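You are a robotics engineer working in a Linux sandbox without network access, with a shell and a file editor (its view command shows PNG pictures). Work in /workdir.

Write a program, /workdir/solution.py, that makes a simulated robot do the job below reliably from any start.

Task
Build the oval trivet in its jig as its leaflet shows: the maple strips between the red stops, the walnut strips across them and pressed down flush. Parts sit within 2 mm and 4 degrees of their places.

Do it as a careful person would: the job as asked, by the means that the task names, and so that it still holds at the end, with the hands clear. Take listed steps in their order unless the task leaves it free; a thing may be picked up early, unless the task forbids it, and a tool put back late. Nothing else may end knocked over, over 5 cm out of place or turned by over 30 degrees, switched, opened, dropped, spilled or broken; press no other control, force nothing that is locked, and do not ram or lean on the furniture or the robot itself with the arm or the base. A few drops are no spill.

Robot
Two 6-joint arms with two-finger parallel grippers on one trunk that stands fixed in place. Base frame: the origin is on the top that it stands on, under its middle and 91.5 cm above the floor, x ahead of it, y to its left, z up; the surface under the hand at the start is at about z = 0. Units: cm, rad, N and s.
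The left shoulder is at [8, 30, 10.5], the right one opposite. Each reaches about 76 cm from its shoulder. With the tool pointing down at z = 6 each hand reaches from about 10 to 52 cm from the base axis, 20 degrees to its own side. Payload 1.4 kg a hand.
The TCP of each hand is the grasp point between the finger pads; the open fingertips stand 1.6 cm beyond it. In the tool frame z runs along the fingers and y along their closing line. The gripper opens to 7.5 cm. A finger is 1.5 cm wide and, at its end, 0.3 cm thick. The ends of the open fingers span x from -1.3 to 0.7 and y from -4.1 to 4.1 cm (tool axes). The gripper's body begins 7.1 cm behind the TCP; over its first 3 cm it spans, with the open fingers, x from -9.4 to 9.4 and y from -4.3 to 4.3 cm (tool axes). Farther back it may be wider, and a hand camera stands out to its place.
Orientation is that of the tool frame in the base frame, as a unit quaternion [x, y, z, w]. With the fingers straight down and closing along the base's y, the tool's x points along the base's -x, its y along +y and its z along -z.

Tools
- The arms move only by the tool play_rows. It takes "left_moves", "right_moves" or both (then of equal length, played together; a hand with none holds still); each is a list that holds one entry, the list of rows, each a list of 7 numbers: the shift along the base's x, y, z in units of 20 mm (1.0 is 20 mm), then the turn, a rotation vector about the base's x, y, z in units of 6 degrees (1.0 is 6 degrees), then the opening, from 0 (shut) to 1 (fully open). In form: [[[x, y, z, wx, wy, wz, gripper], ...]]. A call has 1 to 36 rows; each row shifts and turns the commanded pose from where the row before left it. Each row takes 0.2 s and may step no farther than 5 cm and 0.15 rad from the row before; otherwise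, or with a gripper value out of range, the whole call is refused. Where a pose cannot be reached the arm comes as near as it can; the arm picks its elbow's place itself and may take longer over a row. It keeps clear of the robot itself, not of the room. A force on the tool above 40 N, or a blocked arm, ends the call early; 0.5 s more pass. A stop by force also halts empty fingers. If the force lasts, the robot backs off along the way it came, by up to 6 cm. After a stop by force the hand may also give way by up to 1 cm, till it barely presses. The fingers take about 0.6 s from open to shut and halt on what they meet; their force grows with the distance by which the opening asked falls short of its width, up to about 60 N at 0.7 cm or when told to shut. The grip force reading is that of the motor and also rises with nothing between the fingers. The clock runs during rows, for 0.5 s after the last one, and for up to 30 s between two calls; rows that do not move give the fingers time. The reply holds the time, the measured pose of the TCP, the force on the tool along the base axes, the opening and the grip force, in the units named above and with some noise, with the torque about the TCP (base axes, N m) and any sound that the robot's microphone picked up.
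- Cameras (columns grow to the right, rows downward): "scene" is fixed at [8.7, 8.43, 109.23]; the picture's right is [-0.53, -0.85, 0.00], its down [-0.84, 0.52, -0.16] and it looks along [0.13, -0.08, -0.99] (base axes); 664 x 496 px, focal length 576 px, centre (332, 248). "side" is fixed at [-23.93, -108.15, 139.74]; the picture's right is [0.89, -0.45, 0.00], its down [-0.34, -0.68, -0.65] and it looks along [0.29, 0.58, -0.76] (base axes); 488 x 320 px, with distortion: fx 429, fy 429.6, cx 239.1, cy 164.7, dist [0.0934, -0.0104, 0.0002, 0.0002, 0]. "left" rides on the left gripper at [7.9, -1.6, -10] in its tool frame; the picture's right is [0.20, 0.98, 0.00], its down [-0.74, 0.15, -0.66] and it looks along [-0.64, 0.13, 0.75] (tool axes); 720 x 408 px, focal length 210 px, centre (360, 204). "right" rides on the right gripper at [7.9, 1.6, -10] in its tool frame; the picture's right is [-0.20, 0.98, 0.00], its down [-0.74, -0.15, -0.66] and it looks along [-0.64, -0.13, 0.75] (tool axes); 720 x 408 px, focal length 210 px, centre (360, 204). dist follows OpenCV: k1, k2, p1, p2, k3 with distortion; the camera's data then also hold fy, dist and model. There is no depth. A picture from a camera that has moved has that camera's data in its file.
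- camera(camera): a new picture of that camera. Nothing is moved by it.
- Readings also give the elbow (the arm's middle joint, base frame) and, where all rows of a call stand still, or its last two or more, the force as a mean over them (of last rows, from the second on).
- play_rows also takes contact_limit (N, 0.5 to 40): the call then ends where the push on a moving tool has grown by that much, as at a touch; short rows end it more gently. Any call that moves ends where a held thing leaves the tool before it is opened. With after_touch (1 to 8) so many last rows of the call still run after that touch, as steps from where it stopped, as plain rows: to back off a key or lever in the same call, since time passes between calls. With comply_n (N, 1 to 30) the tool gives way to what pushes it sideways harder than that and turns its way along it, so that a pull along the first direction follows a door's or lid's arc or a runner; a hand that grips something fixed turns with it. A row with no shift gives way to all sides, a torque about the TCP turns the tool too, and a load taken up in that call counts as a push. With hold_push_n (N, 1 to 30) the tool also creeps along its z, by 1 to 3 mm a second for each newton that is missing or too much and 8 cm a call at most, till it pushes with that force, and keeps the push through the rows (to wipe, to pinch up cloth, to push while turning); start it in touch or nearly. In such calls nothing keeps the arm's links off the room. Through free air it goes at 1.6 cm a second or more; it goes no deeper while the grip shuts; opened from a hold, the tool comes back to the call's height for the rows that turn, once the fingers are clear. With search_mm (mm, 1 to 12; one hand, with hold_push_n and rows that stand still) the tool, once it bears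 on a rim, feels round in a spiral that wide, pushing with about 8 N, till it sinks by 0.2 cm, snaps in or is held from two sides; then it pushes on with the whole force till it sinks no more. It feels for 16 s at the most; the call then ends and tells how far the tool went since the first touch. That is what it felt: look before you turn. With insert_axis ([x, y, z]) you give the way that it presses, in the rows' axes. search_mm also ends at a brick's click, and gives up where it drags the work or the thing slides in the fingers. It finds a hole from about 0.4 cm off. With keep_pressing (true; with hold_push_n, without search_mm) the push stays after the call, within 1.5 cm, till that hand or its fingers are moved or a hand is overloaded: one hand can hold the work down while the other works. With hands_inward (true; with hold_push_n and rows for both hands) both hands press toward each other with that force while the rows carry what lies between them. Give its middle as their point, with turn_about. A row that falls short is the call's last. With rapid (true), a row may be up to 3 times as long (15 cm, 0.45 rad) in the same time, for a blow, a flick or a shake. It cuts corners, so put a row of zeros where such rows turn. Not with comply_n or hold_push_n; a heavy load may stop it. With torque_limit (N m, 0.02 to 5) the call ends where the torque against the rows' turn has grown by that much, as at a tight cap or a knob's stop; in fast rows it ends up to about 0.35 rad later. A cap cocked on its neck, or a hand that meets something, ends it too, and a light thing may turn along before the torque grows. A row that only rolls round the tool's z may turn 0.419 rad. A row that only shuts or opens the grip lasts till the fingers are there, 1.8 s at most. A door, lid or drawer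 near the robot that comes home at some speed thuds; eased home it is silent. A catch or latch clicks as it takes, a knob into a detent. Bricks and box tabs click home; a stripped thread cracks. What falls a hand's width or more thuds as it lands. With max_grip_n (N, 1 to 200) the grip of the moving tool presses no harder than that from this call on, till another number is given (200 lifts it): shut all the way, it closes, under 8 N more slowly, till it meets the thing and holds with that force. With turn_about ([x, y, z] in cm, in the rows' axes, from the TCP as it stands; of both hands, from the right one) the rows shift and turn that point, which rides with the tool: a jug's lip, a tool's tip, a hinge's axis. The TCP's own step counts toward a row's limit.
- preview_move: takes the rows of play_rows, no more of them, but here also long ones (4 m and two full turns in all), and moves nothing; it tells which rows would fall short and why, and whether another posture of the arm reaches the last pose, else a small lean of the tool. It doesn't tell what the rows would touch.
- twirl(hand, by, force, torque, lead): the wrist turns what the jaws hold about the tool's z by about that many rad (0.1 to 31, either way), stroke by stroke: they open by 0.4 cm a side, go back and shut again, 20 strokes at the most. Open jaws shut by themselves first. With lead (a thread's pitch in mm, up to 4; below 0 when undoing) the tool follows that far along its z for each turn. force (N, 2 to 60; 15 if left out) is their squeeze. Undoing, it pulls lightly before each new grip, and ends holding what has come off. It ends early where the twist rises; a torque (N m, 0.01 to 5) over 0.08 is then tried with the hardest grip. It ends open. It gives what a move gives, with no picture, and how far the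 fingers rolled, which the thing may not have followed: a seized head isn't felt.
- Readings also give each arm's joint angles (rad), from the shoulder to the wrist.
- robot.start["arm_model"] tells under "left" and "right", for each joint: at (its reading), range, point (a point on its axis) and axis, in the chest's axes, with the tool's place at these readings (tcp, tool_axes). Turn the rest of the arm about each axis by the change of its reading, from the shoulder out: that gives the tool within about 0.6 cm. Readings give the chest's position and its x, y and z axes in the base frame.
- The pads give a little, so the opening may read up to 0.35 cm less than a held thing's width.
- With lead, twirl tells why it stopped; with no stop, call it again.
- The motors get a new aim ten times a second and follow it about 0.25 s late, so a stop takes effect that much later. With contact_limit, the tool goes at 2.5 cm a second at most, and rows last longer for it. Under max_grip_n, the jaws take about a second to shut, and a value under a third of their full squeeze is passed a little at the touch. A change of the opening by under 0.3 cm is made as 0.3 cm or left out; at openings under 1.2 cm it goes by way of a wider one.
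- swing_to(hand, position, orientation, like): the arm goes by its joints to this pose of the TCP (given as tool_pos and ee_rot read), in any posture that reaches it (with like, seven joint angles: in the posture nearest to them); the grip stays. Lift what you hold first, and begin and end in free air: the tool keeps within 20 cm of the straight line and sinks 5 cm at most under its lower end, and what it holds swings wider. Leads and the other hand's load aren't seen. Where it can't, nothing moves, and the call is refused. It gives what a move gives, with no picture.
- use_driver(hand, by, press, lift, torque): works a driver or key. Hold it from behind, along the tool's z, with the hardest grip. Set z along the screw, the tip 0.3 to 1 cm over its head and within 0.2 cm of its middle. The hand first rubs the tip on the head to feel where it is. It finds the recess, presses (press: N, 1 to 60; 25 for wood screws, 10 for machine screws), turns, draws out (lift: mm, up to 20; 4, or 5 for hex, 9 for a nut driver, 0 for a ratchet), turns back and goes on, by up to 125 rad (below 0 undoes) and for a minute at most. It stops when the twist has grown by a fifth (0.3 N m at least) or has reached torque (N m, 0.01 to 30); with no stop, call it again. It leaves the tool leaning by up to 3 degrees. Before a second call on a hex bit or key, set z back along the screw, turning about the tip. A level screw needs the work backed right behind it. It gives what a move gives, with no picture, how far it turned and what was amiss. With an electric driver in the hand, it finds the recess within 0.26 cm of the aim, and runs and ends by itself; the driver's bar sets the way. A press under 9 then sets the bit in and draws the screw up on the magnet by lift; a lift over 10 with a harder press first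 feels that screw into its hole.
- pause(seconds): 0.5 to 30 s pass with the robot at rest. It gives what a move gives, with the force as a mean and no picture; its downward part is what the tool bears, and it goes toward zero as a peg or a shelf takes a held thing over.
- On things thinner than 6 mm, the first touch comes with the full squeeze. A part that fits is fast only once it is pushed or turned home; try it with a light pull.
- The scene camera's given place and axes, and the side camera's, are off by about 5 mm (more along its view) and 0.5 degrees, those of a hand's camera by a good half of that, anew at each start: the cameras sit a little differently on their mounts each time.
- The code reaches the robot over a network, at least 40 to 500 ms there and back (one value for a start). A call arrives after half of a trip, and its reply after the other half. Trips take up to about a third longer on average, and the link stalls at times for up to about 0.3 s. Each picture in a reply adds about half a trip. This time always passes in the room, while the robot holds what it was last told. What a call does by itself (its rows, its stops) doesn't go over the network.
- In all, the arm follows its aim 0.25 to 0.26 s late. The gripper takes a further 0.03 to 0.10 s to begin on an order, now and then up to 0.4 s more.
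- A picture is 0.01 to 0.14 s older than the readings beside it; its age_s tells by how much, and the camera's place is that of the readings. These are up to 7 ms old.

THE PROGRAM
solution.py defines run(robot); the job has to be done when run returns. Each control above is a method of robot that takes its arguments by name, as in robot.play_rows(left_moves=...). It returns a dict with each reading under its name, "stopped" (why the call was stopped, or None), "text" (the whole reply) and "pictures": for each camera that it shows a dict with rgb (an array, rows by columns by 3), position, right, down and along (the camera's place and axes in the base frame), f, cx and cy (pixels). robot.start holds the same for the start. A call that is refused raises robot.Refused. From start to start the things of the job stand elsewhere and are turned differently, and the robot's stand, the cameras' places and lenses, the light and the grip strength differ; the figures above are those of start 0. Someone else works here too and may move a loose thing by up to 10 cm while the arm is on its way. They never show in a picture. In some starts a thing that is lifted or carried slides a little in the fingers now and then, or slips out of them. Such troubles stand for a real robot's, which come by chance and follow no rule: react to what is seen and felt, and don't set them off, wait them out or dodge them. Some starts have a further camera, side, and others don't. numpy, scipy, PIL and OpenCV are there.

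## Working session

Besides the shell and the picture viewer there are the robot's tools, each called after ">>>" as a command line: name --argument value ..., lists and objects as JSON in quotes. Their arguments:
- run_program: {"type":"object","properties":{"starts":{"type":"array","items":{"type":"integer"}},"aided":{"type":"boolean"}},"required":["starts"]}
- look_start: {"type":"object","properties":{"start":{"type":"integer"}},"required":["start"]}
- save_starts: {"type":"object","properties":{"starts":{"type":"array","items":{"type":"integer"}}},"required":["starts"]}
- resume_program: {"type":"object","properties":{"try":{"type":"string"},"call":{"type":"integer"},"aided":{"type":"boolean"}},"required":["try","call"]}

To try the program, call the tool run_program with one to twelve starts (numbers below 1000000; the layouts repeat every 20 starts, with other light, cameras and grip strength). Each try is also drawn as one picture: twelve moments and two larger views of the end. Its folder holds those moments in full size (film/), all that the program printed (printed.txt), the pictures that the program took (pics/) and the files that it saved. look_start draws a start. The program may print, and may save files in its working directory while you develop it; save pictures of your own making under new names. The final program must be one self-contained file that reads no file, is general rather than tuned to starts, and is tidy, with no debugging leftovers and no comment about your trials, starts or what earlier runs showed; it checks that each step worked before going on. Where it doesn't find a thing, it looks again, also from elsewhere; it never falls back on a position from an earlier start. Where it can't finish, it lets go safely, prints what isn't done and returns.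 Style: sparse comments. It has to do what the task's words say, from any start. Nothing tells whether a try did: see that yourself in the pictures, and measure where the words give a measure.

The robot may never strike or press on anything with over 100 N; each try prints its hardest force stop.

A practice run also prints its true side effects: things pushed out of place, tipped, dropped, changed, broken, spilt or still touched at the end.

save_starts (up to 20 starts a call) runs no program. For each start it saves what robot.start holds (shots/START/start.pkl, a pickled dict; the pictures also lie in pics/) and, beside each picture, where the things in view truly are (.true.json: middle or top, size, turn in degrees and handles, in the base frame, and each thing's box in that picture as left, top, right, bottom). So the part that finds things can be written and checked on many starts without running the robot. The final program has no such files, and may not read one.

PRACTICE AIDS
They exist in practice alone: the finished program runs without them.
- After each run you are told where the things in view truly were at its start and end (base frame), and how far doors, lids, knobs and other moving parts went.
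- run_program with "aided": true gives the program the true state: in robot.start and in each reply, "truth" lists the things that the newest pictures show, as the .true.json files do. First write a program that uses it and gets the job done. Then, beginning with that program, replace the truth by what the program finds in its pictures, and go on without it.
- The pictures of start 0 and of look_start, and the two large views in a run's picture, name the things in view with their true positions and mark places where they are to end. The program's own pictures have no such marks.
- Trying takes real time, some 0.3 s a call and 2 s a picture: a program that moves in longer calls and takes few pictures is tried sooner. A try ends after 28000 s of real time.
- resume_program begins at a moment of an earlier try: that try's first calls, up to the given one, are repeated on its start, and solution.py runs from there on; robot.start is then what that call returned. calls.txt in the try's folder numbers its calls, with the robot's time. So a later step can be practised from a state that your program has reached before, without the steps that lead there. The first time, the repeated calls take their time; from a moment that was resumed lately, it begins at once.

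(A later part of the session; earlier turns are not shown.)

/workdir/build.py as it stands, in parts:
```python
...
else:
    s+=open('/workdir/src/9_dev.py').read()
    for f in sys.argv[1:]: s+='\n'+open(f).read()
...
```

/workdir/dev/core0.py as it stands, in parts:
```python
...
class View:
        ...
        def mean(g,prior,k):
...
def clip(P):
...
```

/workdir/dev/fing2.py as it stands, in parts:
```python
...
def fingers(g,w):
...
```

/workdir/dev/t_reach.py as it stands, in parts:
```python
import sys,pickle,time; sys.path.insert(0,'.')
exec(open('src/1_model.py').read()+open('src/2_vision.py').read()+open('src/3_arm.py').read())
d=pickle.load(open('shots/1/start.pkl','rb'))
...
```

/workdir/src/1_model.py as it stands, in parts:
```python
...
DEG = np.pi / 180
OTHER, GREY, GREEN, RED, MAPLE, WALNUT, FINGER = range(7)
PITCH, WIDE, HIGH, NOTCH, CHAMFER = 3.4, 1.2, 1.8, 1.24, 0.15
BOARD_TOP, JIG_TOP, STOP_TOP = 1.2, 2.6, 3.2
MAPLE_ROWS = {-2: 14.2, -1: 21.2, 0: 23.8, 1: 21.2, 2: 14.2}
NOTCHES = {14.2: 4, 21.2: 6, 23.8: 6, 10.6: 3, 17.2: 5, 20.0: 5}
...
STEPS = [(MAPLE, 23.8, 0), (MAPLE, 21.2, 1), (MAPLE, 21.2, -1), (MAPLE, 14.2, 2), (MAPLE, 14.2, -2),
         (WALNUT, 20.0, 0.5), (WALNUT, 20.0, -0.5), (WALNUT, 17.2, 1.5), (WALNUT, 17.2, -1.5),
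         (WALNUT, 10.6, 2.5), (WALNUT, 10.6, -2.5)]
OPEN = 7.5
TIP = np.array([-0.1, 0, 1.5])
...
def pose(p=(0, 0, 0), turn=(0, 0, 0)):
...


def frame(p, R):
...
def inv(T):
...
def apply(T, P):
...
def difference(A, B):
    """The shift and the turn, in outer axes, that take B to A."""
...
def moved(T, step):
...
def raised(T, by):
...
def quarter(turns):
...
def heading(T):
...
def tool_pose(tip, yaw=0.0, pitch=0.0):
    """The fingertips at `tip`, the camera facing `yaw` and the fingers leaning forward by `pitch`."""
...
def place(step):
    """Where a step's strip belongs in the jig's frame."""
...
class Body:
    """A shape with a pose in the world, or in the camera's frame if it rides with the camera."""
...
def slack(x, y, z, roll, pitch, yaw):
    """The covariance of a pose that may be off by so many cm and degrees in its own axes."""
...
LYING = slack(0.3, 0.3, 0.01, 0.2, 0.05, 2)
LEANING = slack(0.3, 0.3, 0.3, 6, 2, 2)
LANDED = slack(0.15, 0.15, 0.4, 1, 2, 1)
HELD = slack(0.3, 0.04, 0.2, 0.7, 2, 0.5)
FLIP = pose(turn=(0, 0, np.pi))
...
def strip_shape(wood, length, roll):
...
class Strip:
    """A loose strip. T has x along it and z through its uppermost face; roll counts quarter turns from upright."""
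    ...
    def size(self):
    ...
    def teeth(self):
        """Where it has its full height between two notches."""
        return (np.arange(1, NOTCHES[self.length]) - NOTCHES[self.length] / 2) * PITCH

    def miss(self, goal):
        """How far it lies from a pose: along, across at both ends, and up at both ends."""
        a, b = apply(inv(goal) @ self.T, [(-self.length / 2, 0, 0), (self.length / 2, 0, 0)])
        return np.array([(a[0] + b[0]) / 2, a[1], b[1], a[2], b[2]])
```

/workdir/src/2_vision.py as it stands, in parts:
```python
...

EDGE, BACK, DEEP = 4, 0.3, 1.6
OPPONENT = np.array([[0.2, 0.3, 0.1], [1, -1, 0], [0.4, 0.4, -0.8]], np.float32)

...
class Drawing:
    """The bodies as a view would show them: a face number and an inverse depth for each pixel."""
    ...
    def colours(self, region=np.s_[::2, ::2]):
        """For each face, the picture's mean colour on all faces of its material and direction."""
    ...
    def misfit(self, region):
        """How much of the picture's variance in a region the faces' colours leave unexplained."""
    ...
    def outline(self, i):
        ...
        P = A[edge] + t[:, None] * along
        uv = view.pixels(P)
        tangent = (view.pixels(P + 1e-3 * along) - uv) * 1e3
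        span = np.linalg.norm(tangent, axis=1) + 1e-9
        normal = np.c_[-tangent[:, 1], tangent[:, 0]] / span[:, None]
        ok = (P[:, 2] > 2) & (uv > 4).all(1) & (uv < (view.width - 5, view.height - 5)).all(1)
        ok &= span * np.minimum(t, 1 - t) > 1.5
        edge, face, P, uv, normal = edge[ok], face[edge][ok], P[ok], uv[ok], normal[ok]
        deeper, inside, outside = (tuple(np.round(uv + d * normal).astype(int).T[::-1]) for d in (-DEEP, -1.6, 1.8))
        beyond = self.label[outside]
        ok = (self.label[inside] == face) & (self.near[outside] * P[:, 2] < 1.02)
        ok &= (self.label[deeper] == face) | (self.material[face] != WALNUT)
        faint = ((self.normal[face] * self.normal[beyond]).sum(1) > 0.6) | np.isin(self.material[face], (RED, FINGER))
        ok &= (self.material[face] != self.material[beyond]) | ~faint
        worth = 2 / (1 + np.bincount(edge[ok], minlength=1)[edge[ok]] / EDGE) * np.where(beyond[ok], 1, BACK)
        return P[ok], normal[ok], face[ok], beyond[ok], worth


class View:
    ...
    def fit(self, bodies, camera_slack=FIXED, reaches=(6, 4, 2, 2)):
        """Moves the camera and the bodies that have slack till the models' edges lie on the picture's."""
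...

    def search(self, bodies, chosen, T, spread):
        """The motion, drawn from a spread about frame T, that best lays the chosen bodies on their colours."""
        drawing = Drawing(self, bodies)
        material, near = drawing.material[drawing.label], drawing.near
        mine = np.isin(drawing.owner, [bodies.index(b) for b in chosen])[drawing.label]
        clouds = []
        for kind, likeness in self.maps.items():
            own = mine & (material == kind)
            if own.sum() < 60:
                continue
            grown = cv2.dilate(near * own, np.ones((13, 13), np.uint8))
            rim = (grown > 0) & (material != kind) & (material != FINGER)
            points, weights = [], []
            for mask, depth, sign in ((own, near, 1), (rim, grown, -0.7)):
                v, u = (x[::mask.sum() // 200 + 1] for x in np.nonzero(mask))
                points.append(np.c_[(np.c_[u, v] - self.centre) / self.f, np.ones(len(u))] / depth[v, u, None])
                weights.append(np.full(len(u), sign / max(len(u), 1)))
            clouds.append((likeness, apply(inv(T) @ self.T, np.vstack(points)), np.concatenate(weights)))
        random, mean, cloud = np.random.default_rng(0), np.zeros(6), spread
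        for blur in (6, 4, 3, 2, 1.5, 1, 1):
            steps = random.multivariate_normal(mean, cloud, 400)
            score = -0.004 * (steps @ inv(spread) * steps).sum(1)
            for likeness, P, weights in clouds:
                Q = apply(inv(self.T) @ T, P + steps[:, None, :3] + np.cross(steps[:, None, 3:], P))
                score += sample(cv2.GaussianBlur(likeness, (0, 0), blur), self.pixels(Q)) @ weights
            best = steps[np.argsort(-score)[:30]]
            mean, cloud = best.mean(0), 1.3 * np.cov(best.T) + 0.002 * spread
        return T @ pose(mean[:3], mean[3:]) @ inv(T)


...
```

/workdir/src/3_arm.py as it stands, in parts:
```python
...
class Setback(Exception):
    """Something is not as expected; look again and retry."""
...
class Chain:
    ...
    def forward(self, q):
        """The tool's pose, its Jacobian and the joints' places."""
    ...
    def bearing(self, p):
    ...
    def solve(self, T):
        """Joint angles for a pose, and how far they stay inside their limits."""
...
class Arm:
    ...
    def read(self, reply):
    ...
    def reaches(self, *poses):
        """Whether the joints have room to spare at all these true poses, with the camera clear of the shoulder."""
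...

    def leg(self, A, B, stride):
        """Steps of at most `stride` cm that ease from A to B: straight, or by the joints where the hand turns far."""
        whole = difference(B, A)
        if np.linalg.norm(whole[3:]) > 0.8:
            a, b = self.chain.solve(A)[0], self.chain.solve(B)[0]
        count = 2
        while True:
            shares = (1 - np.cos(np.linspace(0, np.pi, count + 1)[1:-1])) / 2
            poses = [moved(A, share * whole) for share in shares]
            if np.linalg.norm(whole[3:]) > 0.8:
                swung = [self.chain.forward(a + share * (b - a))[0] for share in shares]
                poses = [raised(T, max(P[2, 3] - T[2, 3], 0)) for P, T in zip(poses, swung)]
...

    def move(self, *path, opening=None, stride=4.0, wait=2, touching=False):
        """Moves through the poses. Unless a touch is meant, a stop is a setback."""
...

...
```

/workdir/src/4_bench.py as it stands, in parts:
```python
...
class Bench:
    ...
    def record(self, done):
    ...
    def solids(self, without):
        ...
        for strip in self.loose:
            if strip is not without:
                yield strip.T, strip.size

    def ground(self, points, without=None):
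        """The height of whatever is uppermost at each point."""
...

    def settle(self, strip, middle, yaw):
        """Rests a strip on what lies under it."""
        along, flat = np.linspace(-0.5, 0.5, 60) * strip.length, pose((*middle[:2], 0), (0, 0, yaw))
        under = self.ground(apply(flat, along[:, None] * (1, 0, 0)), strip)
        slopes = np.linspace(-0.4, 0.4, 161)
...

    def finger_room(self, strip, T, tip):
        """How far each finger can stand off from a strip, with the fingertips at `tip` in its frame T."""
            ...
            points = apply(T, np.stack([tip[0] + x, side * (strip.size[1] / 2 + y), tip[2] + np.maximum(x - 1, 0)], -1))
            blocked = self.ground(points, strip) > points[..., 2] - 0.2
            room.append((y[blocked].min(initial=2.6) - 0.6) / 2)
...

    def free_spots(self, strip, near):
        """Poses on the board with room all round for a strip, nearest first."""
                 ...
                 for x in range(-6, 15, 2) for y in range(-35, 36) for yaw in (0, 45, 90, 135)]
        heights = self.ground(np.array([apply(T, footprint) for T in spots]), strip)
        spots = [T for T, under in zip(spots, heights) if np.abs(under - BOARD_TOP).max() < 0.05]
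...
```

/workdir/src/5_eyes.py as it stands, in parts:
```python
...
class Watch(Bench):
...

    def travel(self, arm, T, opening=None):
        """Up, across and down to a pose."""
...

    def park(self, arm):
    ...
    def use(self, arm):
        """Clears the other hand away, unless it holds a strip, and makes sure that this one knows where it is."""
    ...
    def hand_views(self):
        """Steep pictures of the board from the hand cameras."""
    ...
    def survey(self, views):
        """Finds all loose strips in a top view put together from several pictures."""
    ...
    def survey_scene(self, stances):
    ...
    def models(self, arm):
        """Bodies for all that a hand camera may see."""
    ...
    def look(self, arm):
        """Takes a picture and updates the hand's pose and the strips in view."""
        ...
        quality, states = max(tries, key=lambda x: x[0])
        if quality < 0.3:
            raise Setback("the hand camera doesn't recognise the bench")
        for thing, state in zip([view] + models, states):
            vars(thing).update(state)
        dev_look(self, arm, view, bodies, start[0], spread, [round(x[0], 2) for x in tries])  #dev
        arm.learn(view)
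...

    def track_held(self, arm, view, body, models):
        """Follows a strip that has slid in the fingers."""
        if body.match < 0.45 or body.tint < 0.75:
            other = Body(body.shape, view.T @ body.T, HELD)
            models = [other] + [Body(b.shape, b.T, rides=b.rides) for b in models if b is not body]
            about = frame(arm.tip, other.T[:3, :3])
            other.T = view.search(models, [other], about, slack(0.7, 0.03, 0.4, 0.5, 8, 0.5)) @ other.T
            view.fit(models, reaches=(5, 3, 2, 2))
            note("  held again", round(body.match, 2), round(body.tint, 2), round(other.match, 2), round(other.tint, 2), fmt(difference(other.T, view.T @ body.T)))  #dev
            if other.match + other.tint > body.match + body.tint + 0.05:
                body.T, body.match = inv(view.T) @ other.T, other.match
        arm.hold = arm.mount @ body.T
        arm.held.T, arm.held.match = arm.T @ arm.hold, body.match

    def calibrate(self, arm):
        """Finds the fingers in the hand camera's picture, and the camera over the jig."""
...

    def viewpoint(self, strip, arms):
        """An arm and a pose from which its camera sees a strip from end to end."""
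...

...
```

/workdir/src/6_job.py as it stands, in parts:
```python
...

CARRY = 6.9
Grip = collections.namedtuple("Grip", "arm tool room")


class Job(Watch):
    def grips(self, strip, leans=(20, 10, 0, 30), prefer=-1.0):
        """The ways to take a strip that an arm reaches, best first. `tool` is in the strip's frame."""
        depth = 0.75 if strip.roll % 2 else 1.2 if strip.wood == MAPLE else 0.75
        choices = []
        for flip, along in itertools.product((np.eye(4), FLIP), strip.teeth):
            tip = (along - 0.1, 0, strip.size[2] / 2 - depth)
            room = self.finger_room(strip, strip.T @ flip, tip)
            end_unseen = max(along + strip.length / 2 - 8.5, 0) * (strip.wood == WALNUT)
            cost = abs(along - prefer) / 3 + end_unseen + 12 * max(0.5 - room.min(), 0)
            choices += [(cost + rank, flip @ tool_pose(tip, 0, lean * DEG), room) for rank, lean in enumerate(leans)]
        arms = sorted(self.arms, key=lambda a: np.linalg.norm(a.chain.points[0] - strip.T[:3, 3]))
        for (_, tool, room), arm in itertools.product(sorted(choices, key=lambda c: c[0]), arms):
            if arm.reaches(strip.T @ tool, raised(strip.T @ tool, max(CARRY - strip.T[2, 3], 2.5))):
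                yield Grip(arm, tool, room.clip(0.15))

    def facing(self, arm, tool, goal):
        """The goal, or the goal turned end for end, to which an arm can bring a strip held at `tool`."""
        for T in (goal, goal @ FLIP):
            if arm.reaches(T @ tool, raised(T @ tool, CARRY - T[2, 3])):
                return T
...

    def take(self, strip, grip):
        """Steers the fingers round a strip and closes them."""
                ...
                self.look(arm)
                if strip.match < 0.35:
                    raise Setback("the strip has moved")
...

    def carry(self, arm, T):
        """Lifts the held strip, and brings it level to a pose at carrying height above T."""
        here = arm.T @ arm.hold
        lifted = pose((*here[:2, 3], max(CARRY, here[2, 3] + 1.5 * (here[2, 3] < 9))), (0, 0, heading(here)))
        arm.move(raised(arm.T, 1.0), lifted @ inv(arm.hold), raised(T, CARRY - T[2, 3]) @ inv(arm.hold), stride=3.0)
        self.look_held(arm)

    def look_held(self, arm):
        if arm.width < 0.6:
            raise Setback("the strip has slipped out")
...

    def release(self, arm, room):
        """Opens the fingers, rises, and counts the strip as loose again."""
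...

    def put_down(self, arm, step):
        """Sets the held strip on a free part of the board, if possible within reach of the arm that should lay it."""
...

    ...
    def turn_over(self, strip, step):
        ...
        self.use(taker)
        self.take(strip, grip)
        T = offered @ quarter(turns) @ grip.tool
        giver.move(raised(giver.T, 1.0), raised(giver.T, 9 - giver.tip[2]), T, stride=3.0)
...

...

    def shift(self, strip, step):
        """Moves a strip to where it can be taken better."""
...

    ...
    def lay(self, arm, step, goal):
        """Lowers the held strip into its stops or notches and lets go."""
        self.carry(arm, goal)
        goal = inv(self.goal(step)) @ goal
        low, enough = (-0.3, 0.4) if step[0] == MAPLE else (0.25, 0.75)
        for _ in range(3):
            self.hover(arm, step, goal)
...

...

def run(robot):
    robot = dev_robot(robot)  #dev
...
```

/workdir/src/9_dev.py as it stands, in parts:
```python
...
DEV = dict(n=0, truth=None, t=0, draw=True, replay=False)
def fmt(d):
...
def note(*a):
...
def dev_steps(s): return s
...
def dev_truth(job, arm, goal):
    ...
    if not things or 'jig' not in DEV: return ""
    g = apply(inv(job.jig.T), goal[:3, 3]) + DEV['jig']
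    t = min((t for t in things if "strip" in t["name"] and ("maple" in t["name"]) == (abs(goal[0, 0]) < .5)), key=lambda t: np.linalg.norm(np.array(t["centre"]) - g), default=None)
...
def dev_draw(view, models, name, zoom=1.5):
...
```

```bash
cd /workdir && python3 - <<'E'
def sub(p,old,new,count=1):
    s=open(p).read(); assert old in s,(p,old[:60]); open(p,'w').write(s.replace(old,new,count))
def between(p,a,b,new):
    s=open(p).read(); i=s.index(a); j=s.index(b,i) if b else len(s); open(p,'w').write(s[:i]+new+s[j:])
p='src/2_vision.py'
sub(p,"EDGE, BACK, DEEP = 4, 0.3, 1.6\n","")
sub(p,"(-DEEP, -1.6, 1.8)","(-3.5, -1.6, 1.8)")
sub(p,"/ EDGE) * np.where(beyond[ok], 1, BACK)","/ 4) * np.where(beyond[ok], 1, 0.3)")
p='src/1_model.py'
sub(p,"HELD = slack(0.3, 0.04, 0.2, 0.7, 2, 0.5)","HELD = slack(0.1, 0.03, 0.06, 0.3, 0.4, 0.3)\nSLID = slack(0.3, 0.04, 0.2, 0.7, 2, 0.5)")
sub(p,'''        return (np.arange(1, NOTCHES[self.length]) - NOTCHES[self.length] / 2) * PITCH
''','''        count, last = NOTCHES[self.length], self.length / 2 - 0.7
        return np.clip((np.arange(count + 1) - count / 2) * PITCH, -last, last)

    @property
    def ends(self):
        return np.outer((-0.5, 0.5), (self.length, 0, 0))
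''')
sub(p,"a, b = apply(inv(goal) @ self.T, [(-self.length / 2, 0, 0), (self.length / 2, 0, 0)])","a, b = sorted(apply(inv(goal) @ self.T, self.ends), key=lambda end: end[0])")
p='src/3_arm.py'
between(p,"    def leg(self","    def move(self",'''    def lowest(self, T):
        points = [TIP, *apply(self.hold, self.held.ends)] if self.held else [TIP]
        return apply(T, points)[:, 2].min()

    def leg(self, A, B, stride):
        """Steps of at most `stride` cm that ease from A to B: straight, or by the joints where the hand turns far."""
        whole, count = difference(B, A), 2
        swing = np.linalg.norm(whole[3:]) > 0.8
        if swing:
            (a, room_a), (b, room_b) = self.chain.solve(A), self.chain.solve(B)
            swing = min(room_a, room_b) > -0.1
        while count < 200:
            poses = []
            for share in (1 - np.cos(np.linspace(0, np.pi, count + 1)[1:-1])) / 2:
                T = self.chain.forward(a + share * (b - a))[0] if swing else moved(A, share * whole)
                floor = (1 - share) * self.lowest(A) + share * self.lowest(B)
                poses.append(raised(T, swing * max(floor - self.lowest(T), 0)))
            steps = np.array(list(map(difference, poses + [B], [A] + poses)))
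            longest = np.linalg.norm(steps.reshape(-1, 2, 3) * [[1], [30]], axis=2).max() / stride
            if longest <= 1:
                return list(steps) if longest > 0.003 else []
            count = int(count * longest) + 1
        raise Setback("no path was found")

''')
p='src/4_bench.py'
sub(p,"            if strip is not without:","            if strip not in without:")
sub(p,"def ground(self, points, without=None):","def ground(self, points, without=()):")
sub(p,'''    def settle(self, strip, middle, yaw):
        """Rests a strip on what lies under it."""''','''    def settle(self, strip, middle, yaw, topmost=False):
        """Rests a strip on the bench, and if `topmost` also on any loose strip that it crosses."""''')
sub(p,"along[:, None] * (1, 0, 0)), strip)","along[:, None] * (1, 0, 0)), [strip] if topmost else self.loose)")
sub(p,"self.ground(points, strip) >","self.ground(points, [strip]) >")
sub(p,"for T in spots]), strip)","for T in spots]))")
p='src/5_eyes.py'
between(p,"    def track_held(self","    def calibrate(self",'''    def track_held(self, arm, view, body, models):
        """Follows a strip that has slid in the fingers."""
        others = [Body(b.shape, b.T, rides=b.rides) for b in models if b is not body]
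        kept, slid = (Body(body.shape, view.T @ body.T, room) for room in (HELD, SLID))
        about = frame(arm.tip, slid.T[:3, :3])
        slid.T = view.search([slid] + others, [slid], about, slack(0.7, 0.03, 0.4, 0.5, 6, 0.5)) @ slid.T
        scores = view.compare([kept, slid], others)
        note("  slid?", round(kept.match, 2), round(slid.match, 2), round(scores[1] - scores[0], 2), fmt(difference(inv(kept.T) @ slid.T, np.eye(4))))  #dev
        best = slid if scores[1] > scores[0] + 0.15 else kept
        arm.hold = inv(arm.T) @ best.T
        arm.held.T, arm.held.match = best.T, best.match

''')
between(p,"    def viewpoint(self",None,'''    def viewpoint(self, strip, arms, height=6.0, turns=(55, 35, 80, 0)):
        """An arm and a pose from which its camera sees a strip obliquely from end to end."""
        middle = strip.T[:3, 3]
        for turn, arm, lean in itertools.product(turns, arms, (10, 20, 0, 30, -10)):
            back = lean / 10 - 0.5 + max(strip.length / 2 * np.cos(turn * DEG) - 6.5, 0)
            yaws = heading(strip.T) + np.array([turn, -turn, 180 + turn, 180 - turn]) * DEG
            for yaw in sorted(yaws, key=lambda yaw: -np.cos(yaw - arm.chain.bearing(middle)))[:2]:
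                T = tool_pose(apply(pose(middle, (0, 0, yaw)), (-back, 0, height)), yaw, lean * DEG)
                if arm.reaches(T):
                    return arm, T
        raise Setback("no hand can get over the strip")

    def observe(self, strip, arms, **options):
        """Looks at a strip. Returns the arm, its view, and fixed bodies for everything else."""
        arm, T = self.viewpoint(strip, arms, **options)
        self.use(arm)
        self.travel(arm, T, OPEN)
        view = self.look(arm)
        return arm, view, [Body(b.shape, b.T, rides=b.rides) for key, b in self.models(arm).items() if key is not strip]

    def inspect(self, strip, goal):
        """Tries a strip's model on each of its four sides, and in its goal if it is near; keeps the best."""
        arm, view, others = self.observe(strip, self.nearest(strip))
        middle, yaw, guesses = strip.T[:3, 3], heading(strip.T), []
        if np.abs(strip.miss(goal)[:3]).max() < 1.5:
            guesses += [(0, Body(strip_shape(strip.wood, strip.length, 0), raised(goal, z), LANDED)) for z in (0, 0.8)]
        for strip.roll in range(4):
            heights = set()
            for topmost in (False, True):
                self.settle(strip, middle, yaw, topmost)
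                if strip.T[2, 3] not in heights:
                    heights.add(strip.T[2, 3])
                    body = Body(strip.shape, strip.T, strip.slack)
                    body.T = view.search([body] + others, [body], body.T, body.slack + slack(0.7, 0.4, 0, 0, 0, 0)) @ body.T
                    guesses.append((strip.roll, body))
        scores = view.compare([body for _, body in guesses], others)
        note("  rolls", *(f"{r}:{b.match:.2f}/{b.samples}/{b.tint:.2f}={x - max(scores):.2f}" for (r, b), x in zip(guesses, scores)))  #dev
        strip.roll, body = guesses[np.argmax(scores)]
        strip.T, strip.slack = body.T, body.slack
        dev_draw(view, [body] + others, "x")  #dev
        if body.match < 0.45 or body.tint < 0.5 or body.samples < 30:
            raise Setback("the strip is not where it was seen")
        return arm
''')
sub(p,'''    def travel(self, arm, T''','''    def nearest(self, strip):
        """Both arms, the nearer first; over the jig the left is meant for maple and the right for walnut."""
        side = apply(inv(self.jig.T), strip.T[:3, 3])[1] + (10 if strip.wood == MAPLE else -10)
        return self.arms if side > 0 else self.arms[::-1]

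    def travel(self, arm, T''')
sub(p,'''        if quality < 0.3:
            raise Setback("the hand camera doesn't recognise the bench")
        for thing, state in zip([view] + models, states):
            vars(thing).update(state)
''','''        if quality < 0.3:
            raise Setback("the hand camera doesn't recognise the bench")
        for thing, state in zip([view] + models, states):
            vars(thing).update(state)
''')
p='src/2_vision.py'
sub(p,'''    def search(self, bodies, chosen''','''    def compare(self, rivals, others):
        """Fits rival models of one thing among the others, and scores them by their edges and colours."""
        drawings = []
        for body in rivals:
            self.fit([body] + others, reaches=(4, 3, 2, 2))
            drawings.append(Drawing(self, [body] + others))
        region = np.any([drawing.owner[drawing.label] == 0 for drawing in drawings], 0)
        region = cv2.dilate(region.astype(np.uint8), np.ones((3, 3))) > 0
        if region.sum() < 200:
            return np.zeros(len(rivals))
        return np.array([body.match - 0.5 * np.log(drawing.misfit(region)) for body, drawing in zip(rivals, drawings)])

    def search(self, bodies, chosen''')
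p='src/6_job.py'
between(p,"class Job(Watch):","    def facing(self",'''class Job(Watch):
    def __init__(self, robot):
        super().__init__(robot)
        self.presses = 0

    def grips(self, strip, leans=(20, 10, 0, 30)):
        """The ways to take a strip that an arm reaches, best first. `tool` is in the strip's frame."""
        depth = 1.2 if strip.wood == MAPLE and strip.roll % 2 == 0 else 0.75
        choices = []
        for flip, along in itertools.product((np.eye(4), FLIP), strip.teeth):
            tip = (along - 0.1, 0, strip.size[2] / 2 - depth)
            room = self.finger_room(strip, strip.T @ flip, tip)
            end_unseen = max(along + strip.length / 2 - 8.5, 0) * (strip.wood == WALNUT)
            cost = abs(along + 1) / 3 + end_unseen + 12 * max(0.5 - room.min(), 0)
            choices += [(cost + rank, flip @ tool_pose(tip, 0, lean * DEG), room) for rank, lean in enumerate(leans)]
        for (_, tool, room), arm in itertools.product(sorted(choices, key=lambda c: c[0]), self.nearest(strip)):
            if arm.reaches(strip.T @ tool, raised(strip.T @ tool, max(CARRY - strip.T[2, 3], 2.5))):
                yield Grip(arm, tool, room.clip(0.15))

''')
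sub(p,'''    def take(self, strip, grip):''','''    def take(self, strip, grip, least_match=0.35):''')
sub(p,"if strip.match < 0.35:","if strip.match < least_match:")
between(p,"    def carry(self","    def look_held(",'''    def carry(self, arm, T):
        """Lifts the held strip, and brings it level to a pose at carrying height above T."""
        here = arm.T @ arm.hold
        level = pose((*here[:2, 3], max(CARRY, here[2, 3] + 1.5)), (0, 0, heading(here)))
        lift = [raised(arm.T, 1.0), level @ inv(arm.hold)] if here[2, 3] < 9 else []
        arm.move(*lift, raised(T, CARRY - T[2, 3]) @ inv(arm.hold), stride=3.0)
        self.look_held(arm)

''')
between(p,"    def put_down(self","    def shift(self",'''    def put_down(self, arm):
        """Sets the held strip on a free part of the board, within reach of the arm that should lay it."""
        strip, tool = arm.held, inv(arm.hold)
        layer = self.arms[strip.wood == WALNUT]
        usual = tool_pose((-1.7, 0, 0), 0, 20 * DEG)
        near = self.jig.T[:3, 3] + (0, 0.5 * layer.chain.points[0, 1], 0)
        for spot in self.free_spots(strip, near)[::3]:
            T = self.facing(arm, tool, spot)
            if T is not None and self.facing(layer, usual, spot) is not None:
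                break
        else:
            raise Setback("there is no room to put the strip down")
        note("put down at", T[:3, 3].round(1), round(heading(T) / DEG))  #dev
        self.carry(arm, T)
        arm.move(raised(T, 0.8) @ inv(arm.hold), stride=1.5)
        self.look_held(arm)
        arm.move(raised(T, -0.3) @ inv(arm.hold), stride=0.4, touching=True)
        self.release(arm, LYING)
        self.settle(strip, strip.T[:3, 3], heading(strip.T))

    def meeting(self, strip, grip):
        """How one hand can offer a strip to the other in mid-air, a quarter turn nearer upright.

        Returns the taker, the giver's pose, the turn, and where along the strip the taker should grip."""
        taker = self.arms[grip.arm is self.arms[0]]
        side = np.sign(taker.chain.points[0, 1])
        middle = np.array([34, 7 * side, 14])
        for turns, flip in itertools.product((1, -1), (np.eye(4), FLIP)):
            T = pose(middle, (0, 0, taker.chain.bearing(middle))) @ flip @ quarter(turns) @ grip.tool
            ahead = apply(flip @ grip.tool, TIP)[0]
            if (strip.roll + turns) % 4 != 2 and ahead > 1 and T[1, 2] * side > 0 and grip.arm.reaches(T):
                return taker, T, turns, min(strip.teeth, key=lambda tooth: abs(ahead - 2 * PITCH - tooth))
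        return None

    def turn_over(self, strip):
        """Gives a strip a quarter turn about its length by passing it from one hand to the other."""
        for grip in self.grips(strip, leans=(0, 10, 20)):
            meeting = self.meeting(strip, grip)
            if meeting:
                break
        else:
            return self.shift(strip)
        giver, (taker, T, turns, along) = grip.arm, meeting
        self.use(taker)
        self.take(strip, grip)
        giver.move(raised(giver.T, 1.0), raised(giver.T, 9 - giver.tip[2]), T, stride=3.0)
        if giver.width < 0.6:
            raise Setback("the strip has slipped out")
        offered = Strip(strip.wood, strip.length, giver.T @ giver.hold @ quarter(-turns))
        offered.roll, offered.slack = (strip.roll + turns) % 4, LEANING
        self.loose.append(offered)
        try:
            self.receive(taker, offered, along)
        except Setback:
            self.loose.remove(offered)
            taker.grip(4.0)
            taker.move(raised(taker.T, 3.0), stride=2.0)
            self.park(taker)
            raise
        giver.held = None
        giver.grip(3.5)
        giver.move(giver.T @ pose((0, 0, -5)), stride=2.0)
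        self.park(giver)
        self.put_down(taker)

    def receive(self, arm, strip, along):
        """Finds the strip that the other hand offers, and grips it."""
        _, view, others = self.observe(strip, [arm], turns=(30, 0))
        rivals = [Body(strip.shape, strip.T, LEANING) for _ in range(3)]
        for body, spread in zip(rivals[1:], (0.6, 1.5)):
            body.T = view.search([body] + others, [body], body.T, slack(*[spread] * 3, 3, 3, 3)) @ body.T
        body = rivals[np.argmax(view.compare(rivals, others))]
        note("  offered", [round(b.match, 2) for b in rivals], round(body.match, 2), round(body.tint, 2), fmt(difference(body.T, strip.T)))  #dev
        dev_draw(view, [body] + others, "x")  #dev
        if body.match < 0.35:
            raise Setback("the offered strip can't be seen")
        strip.T = body.T
        for flip, lean in itertools.product((np.eye(4), FLIP), (20, 30, 10)):
            tool = flip @ tool_pose((along, 0, strip.size[2] / 2 - 1.0), 0, lean * DEG)
            if arm.reaches(strip.T @ tool, raised(strip.T @ tool, 2.2)):
                return self.take(strip, Grip(arm, tool, np.array([1.0, 1.0])), least_match=0)
        raise Setback("the offered strip is out of reach")

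''')
between(p,"    def shift(self","def run(robot):",'''    def shift(self, strip):
        """Moves a strip to where it can be taken better."""
        for grip in self.grips(strip):
            self.take(strip, grip)
            return self.put_down(grip.arm)
        raise Setback("no hand can take the strip")

    def steer(self, arm, goal):
        """Looks at the held strip over its goal in the jig's frame, and returns how far off it is."""
        self.look_held(arm)
        if self.jig.match < 0.35:
            raise Setback("the jig is not where it was seen")
        return arm.held.miss(self.jig.T @ goal)

    def hover(self, arm, goal):
        for _ in range(4):
            arm.move(self.jig.T @ goal @ inv(arm.hold), stride=1.0)
            miss = self.steer(arm, goal)
            note("  hover miss", miss.round(2), dev_truth(self, arm, self.jig.T @ goal))  #dev
            if (np.abs(miss) < (0.13, 0.15, 0.15, 0.3, 0.3)).all():
                return

    def lay(self, arm, goal):
        """Lowers the held strip into its stops or notches, easing it in under light pressure, and lets go."""
        self.carry(arm, goal)
        goal = min((place(step) @ flip for step in STEPS for flip in (np.eye(4), FLIP)),
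                   key=lambda T: np.abs(self.jig.T @ T - goal).sum())
        clear, low, enough = (1.0, 0.15, 0.33) if arm.held.wood == MAPLE else (2.2, 0.45, 0.65)
        for _ in range(3):
            self.hover(arm, raised(goal, clear))
            nudge, height, shakes = np.zeros(3), low, [np.zeros(3)]
            for _ in range(5):
                aims = [pose((x, y, height), (0, 0, yaw)) for x, y, yaw in nudge + shakes]
                arm.move(*(self.jig.T @ goal @ aim @ inv(arm.hold) for aim in aims), stride=0.6, touching=True)
                miss = self.steer(arm, goal)
                note("  down", miss.round(2), "lag", fmt(arm.lag), arm.force, dev_truth(self, arm, self.jig.T @ goal))  #dev
                if miss[3:].mean() < enough and miss[3:].max() < enough + 0.4 * (arm.held.wood == WALNUT):
                    return self.release(arm, LANDED)
                if np.abs(miss[:3]).max() > 0.7:
                    break
                nudge = np.clip(nudge - (miss[0], miss[1:3].mean(), (miss[2] - miss[1]) / arm.held.length), -2 * SHAKE, 2 * SHAKE)
                height, shakes = miss[3:].mean() - 0.4, SHAKE * SHAKES
            arm.move(raised(arm.T, clear + 0.3 - miss[3:].mean()), stride=1.0)
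        raise Setback("the strip won't go in")

    def press(self, arm, strip, goal):
        """Presses a walnut strip down with the closed fingertips, at its middle or near its higher end."""
        a, b = strip.miss(goal)[3:]
        along = 0 if abs(a - b) < 0.3 else np.sign(b - a) * (strip.length / 2 - 3)
        for lean, flip in itertools.product((20, 10, 30, 0), (np.eye(4), FLIP)):
            T = goal @ pose((along, 0, HIGH / 2)) @ flip @ tool_pose((0, 0, 0.2), 0, lean * DEG)
            if arm.reaches(T, raised(T, 3)):
                break
        else:
            raise Setback("the strip is out of reach")
        self.travel(arm, raised(T, 2.0), 0)
        self.look(arm)
        self.presses += 1
        arm.move(raised(T, max(a + b, 0) / 2 - 0.7), stride=0.6, touching=True)
        note("  pressed lag", fmt(arm.lag), arm.force)  #dev
        arm.move(raised(T, 2.5), stride=1.0, wait=0)

    def sits(self, strip, step, height=0.3):
        miss = np.abs(strip.miss(self.goal(step)))
        note("  sits?", strip.miss(self.goal(step)).round(2), round(strip.match, 2), dev_truth(self, None, self.goal(step)))  #dev
        return not strip.roll and miss[0] < 0.3 and miss[1:3].max() < 0.25 and miss[3:].max() < height

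    def advance(self, step):
        """Looks at a step's strip and does the next thing that it needs."""
        alike = [s for s in self.loose if (s.wood, s.length) == step[:2]]
        if not alike:
            raise Setback("the strip was not found")
        strip = min(alike, key=lambda s: np.linalg.norm(s.T[:2, 3] - self.goal(step)[:2, 3]))
        arm = self.inspect(strip, self.goal(step))
        if strip.roll:
            self.turn_over(strip)
        elif self.sits(strip, step) and (strip.wood == MAPLE or self.presses):
            self.loose.remove(strip)
            self.record(self.done + [step])
            self.presses = 0
        elif strip.wood == WALNUT and self.presses < 3 and self.sits(strip, step, 1.2):
            self.press(arm, strip, self.goal(step))
        else:
            self.presses = 0
            for grip in self.grips(strip):
                goal = self.facing(grip.arm, grip.tool, self.goal(step))
                if goal is not None:
                    self.take(strip, grip)
                    return self.lay(grip.arm, goal)
            self.shift(strip)

    def audit(self):
        """Looks over the laid strips; any that no longer sits in its place counts as loose again."""
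        laid = {step: Strip(*step[:2], self.goal(step)) for step in self.done}
        middle = Strip(MAPLE, 23.8, self.goal(self.done[-1]) * (1, 1, 1, 0) + self.goal(STEPS[0]) * (0, 0, 0, 1))
        arm, view, _ = self.observe(middle, self.nearest(laid[self.done[-1]]), height=9.0, turns=(45, 25, 0))
        bodies = [Body(strip.shape, self.goal(step), LANDED) for step, strip in laid.items()]
        self.record([])
        view.fit(bodies + [Body(b.shape, b.T, rides=b.rides) for b in self.models(arm).values()], reaches=(4, 3, 2, 2))
        dev_draw(view, bodies + list(self.models(arm).values()), "x")  #dev
        for (step, strip), body in zip(laid.items(), bodies):
            strip.T, strip.slack, strip.match = body.T, LANDED, body.match
            if body.samples < 25 or self.sits(strip, step, 0.4) and body.match > 0.4:
                self.record(self.done + [step])
            else:
                note("AUDIT flags", step)  #dev
                self.loose.append(strip)

    def recover(self, count):
        """Empties the hands and finds everything anew, from other viewpoints each time."""
        for arm in self.arms:
            if arm.held:
                arm.grip(0)
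                if arm.width > 0.6:
                    self.put_down(arm)
                arm.held = None
            elif arm.opening < 1:
                arm.grip(3.0)
        if count % 3 == 0 and count and self.scene is not None:
            self.survey(list(self.hand_views()))
        else:
            self.survey_scene([(None, 55), (-5, 55), (25, -5, 50)][count % 3])

    def build(self):
        """Works through the leaflet. What is laid is checked again after each layer and each setback."""
        tries, setbacks, lost, checked = collections.Counter(), 0, True, None
        while True:
            step = next((step for step in dev_steps(STEPS) if step not in self.done), None)
            tries[step] += 1
            if tries[step] > 40:
                raise Unfinished
            try:
                if lost:
                    self.recover(setbacks)
                    lost, checked = False, None
                elif checked is None or checked != self.done and step in (STEPS[len(MAPLE_ROWS)], None):
                    if self.done:
                        self.audit()
                    checked = self.done
                elif step is None:
                    return
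                else:
                    note("STEP", step)  #dev
                    self.advance(step)
                    setbacks = 0
            except Setback as problem:
                note("SETBACK", problem)  #dev
                print("Looking again:", problem)
                setbacks, lost = setbacks + 1, True

    def withdraw(self):
        """Sets down whatever is still held, and takes both hands out of the way."""
        for arm in self.arms:
            try:
                if arm.held:
                    arm.move(raised(arm.T, BOARD_TOP + 1 - arm.tip[2]), stride=0.5, touching=True)
                    self.release(arm, LEANING)
                self.park(arm)
            except Setback as problem:
                print(f"The {arm.side} hand can't withdraw: {problem}")


''')
sub(p,'''CARRY = 6.9
''','''CARRY = 6.9
SHAKE = np.array([0.25, 0.25, 1.2 * DEG])
SHAKES = np.array([(1, 0, 1), (0, 1, -1), (-1, 0, 1), (0, -1, -1), (1, 0, -1), (0, 1, 1), (-1, 0, -1), (0, -1, 1), (0, 0, 0)])
''')
sub(p,'''        self.carry(arm, goal)
        goal = min((place(step) @ flip for step in STEPS for flip in (np.eye(4), FLIP)),
                   key=lambda T: np.abs(self.jig.T @ T - goal).sum())
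''','''        self.carry(arm, self.jig.T @ goal)
''')
sub(p,'''                    self.take(strip, grip)
                    return self.lay(grip.arm, goal)''','''                    goal = inv(self.jig.T) @ goal
                    self.take(strip, grip)
                    return self.lay(grip.arm, goal)''')
sub(p,"middle = Strip(MAPLE, 23.8, self.goal(self.done[-1]) * (1, 1, 1, 0) + self.goal(STEPS[0]) * (0, 0, 0, 1))","middle = Strip(*STEPS[0][:2], self.goal(STEPS[0]))")
sub('src/9_dev.py',"    g = apply(inv(job.jig.T), goal[:3, 3]) + DEV['jig']","    g = apply(inv(job.jig.T), goal[:3, 3]) + DEV['jig']")
E
python3 build.py
```

```text
1483 lines
```

>>> run_program --starts '[0,12]' --aided true

```text
start 0: the program ran to its end; ended at 604 s after 269 calls; force stops 0; side effects: none; picture: runs/012_start0/film.png
truly, at the start (base frame, cm): short notched maple strip middle [23.8, 21.0, 2.1], turned 0.0 degrees; medium notched maple strip middle [31.7, 31.7, 2.1], turned 168.0 degrees; long notched maple strip middle [31.0, 12.2, 2.1], turned 0.0 degrees; medium notched maple strip middle [32.0, 16.6, 2.1], turned 0.0 degrees; short notched maple strip middle [36.0, 25.4, 2.1], turned 0.0 degrees; short notched walnut strip middle [23.5, -31.0, 2.1], turned 0.0 degrees; medium notched walnut strip middle [29.0, -22.2, 2.1], turned 0.0 degrees; long notched walnut strip middle [31.0, -39.8, 2.1], turned 0.0 degrees; long notched walnut strip middle [32.5, -26.6, 2.1], turned 0.0 degrees; medium notched walnut strip middle [34.0, -35.4, 2.1], turned 0.0 degrees; short notched walnut strip middle [38.0, -31.0, 2.1], turned 0.0 degrees; trivet leaflet middle [58.1, -25.0, 13.3], turned -90.0 degrees; featherboard leaflet middle [58.1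, 19.0, 13.3], turned -90.0 degrees; grey kit board middle [31.0, -5.0, 0.6], turned -90.0 degrees; trivet jig middle [27.5, -5.0, 2.2], turned -90.0 degrees; ear defenders middle [53.0, -56.6, 4.1], turned -90.0 degrees
truly, at the end (base frame, cm): short notched maple strip middle [34.3, -5.0, 3.5], turned -90.0 degrees; medium notched maple strip middle [24.1, -5.0, 3.5], turned 90.0 degrees; long notched maple strip middle [27.5, -5.0, 3.5], turned -90.0 degrees; medium notched maple strip middle [30.9, -5.0, 3.5], turned -90.0 degrees; short notched maple strip middle [20.7, -5.0, 3.5], turned -90.0 degrees; short notched walnut strip middle [27.5, 3.5, 3.5], turned 0.0 degrees; medium notched walnut strip middle [27.5, 0.1, 3.5], turned 0.0 degrees; long notched walnut strip middle [27.5, -6.7, 3.5], turned 0.0 degrees; long notched walnut strip middle [27.5, -3.3, 3.5], turned 0.0 degrees; medium notched walnut strip middle [27.5, -10.1, 3.5], turned 0.0 degrees; short notched walnut strip middle [27.5, -13.5, 3.5], turned 0.0 degrees; trivet jig middle [27.5, -5.0, 2.2], turned -90.0 degrees; grey kit board middle [31.0, -5.0, 0.6], turned -90.0 degrees; trivet leaflet middle [58.1, -25.0, 13.3], turned -90.0 degrees; featherboard leaflet middle [58.1, 19.0, 13.3], turned -90.0 degrees; ear defenders middle [53.0, -56.6, 4.1], turned -90.0 degrees

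start 12: the program ran to its end; ended at 659 s after 310 calls; force stops 0; side effects: none; picture: runs/012_start12/film.png
truly, at the start (base frame, cm): short notched maple strip middle [28.8, 26.0, 2.1], turned 0.0 degrees; medium notched maple strip middle [36.0, 34.8, 2.1], turned 0.0 degrees; long notched maple strip middle [36.0, 17.2, 2.1], turned 0.0 degrees; medium notched maple strip middle [37.0, 21.6, 2.1], turned 0.0 degrees; short notched maple strip middle [41.0, 30.4, 2.1], turned 0.0 degrees; short notched walnut strip middle [28.5, -26.0, 2.1], turned 0.0 degrees; medium notched walnut strip middle [34.0, -17.2, 2.1], turned 0.0 degrees; long notched walnut strip middle [34.4, -39.9, 0.6], turned 178.0 degrees; long notched walnut strip middle [37.5, -21.6, 2.1], turned 0.0 degrees; medium notched walnut strip middle [39.0, -30.4, 2.1], turned 0.0 degrees; short notched walnut strip middle [43.0, -26.0, 2.1], turned 0.0 degrees; featherboard leaflet middle [63.1, 24.0, 13.3], turned -90.0 degrees; trivet leaflet middle [63.0, -20.9, 13.3], turned -90.0 degrees; ear defenders middle [58.0, -51.6, 4.1], turned -90.0 degrees; grey kit board middle [36.0, 0.0, 0.6], turned -90.0 degrees; trivet jig middle [32.5, 0.0, 2.2], turned -90.0 degrees
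truly, at the end (base frame, cm): short notched maple strip middle [39.3, 0.0, 3.5], turned -90.0 degrees; medium notched maple strip middle [29.1, 0.0, 3.5], turned -90.0 degrees; long notched maple strip middle [32.5, 0.0, 3.5], turned -90.0 degrees; medium notched maple strip middle [35.9, 0.0, 3.5], turned -90.0 degrees; short notched maple strip middle [25.7, 0.0, 3.5], turned -90.0 degrees; short notched walnut strip middle [32.5, 8.5, 3.5], turned 0.0 degrees; medium notched walnut strip middle [32.5, 5.1, 3.5], turned 0.0 degrees; long notched walnut strip middle [32.5, -1.7, 3.5], turned 180.0 degrees; long notched walnut strip middle [32.5, 1.7, 3.5], turned 0.0 degrees; medium notched walnut strip middle [32.5, -5.1, 3.5], turned 0.0 degrees; short notched walnut strip middle [32.5, -8.5, 3.5], turned 0.0 degrees; trivet jig middle [32.5, 0.0, 2.2], turned -90.0 degrees; grey kit board middle [36.0, 0.0, 0.6], turned -90.0 degrees; featherboard leaflet middle [63.1, 24.0, 13.3], turned -90.0 degrees; trivet leaflet middle [63.0, -20.9, 13.3], turned -90.0 degrees; ear defenders middle [58.0, -51.6, 4.1], turned -90.0 degrees
```

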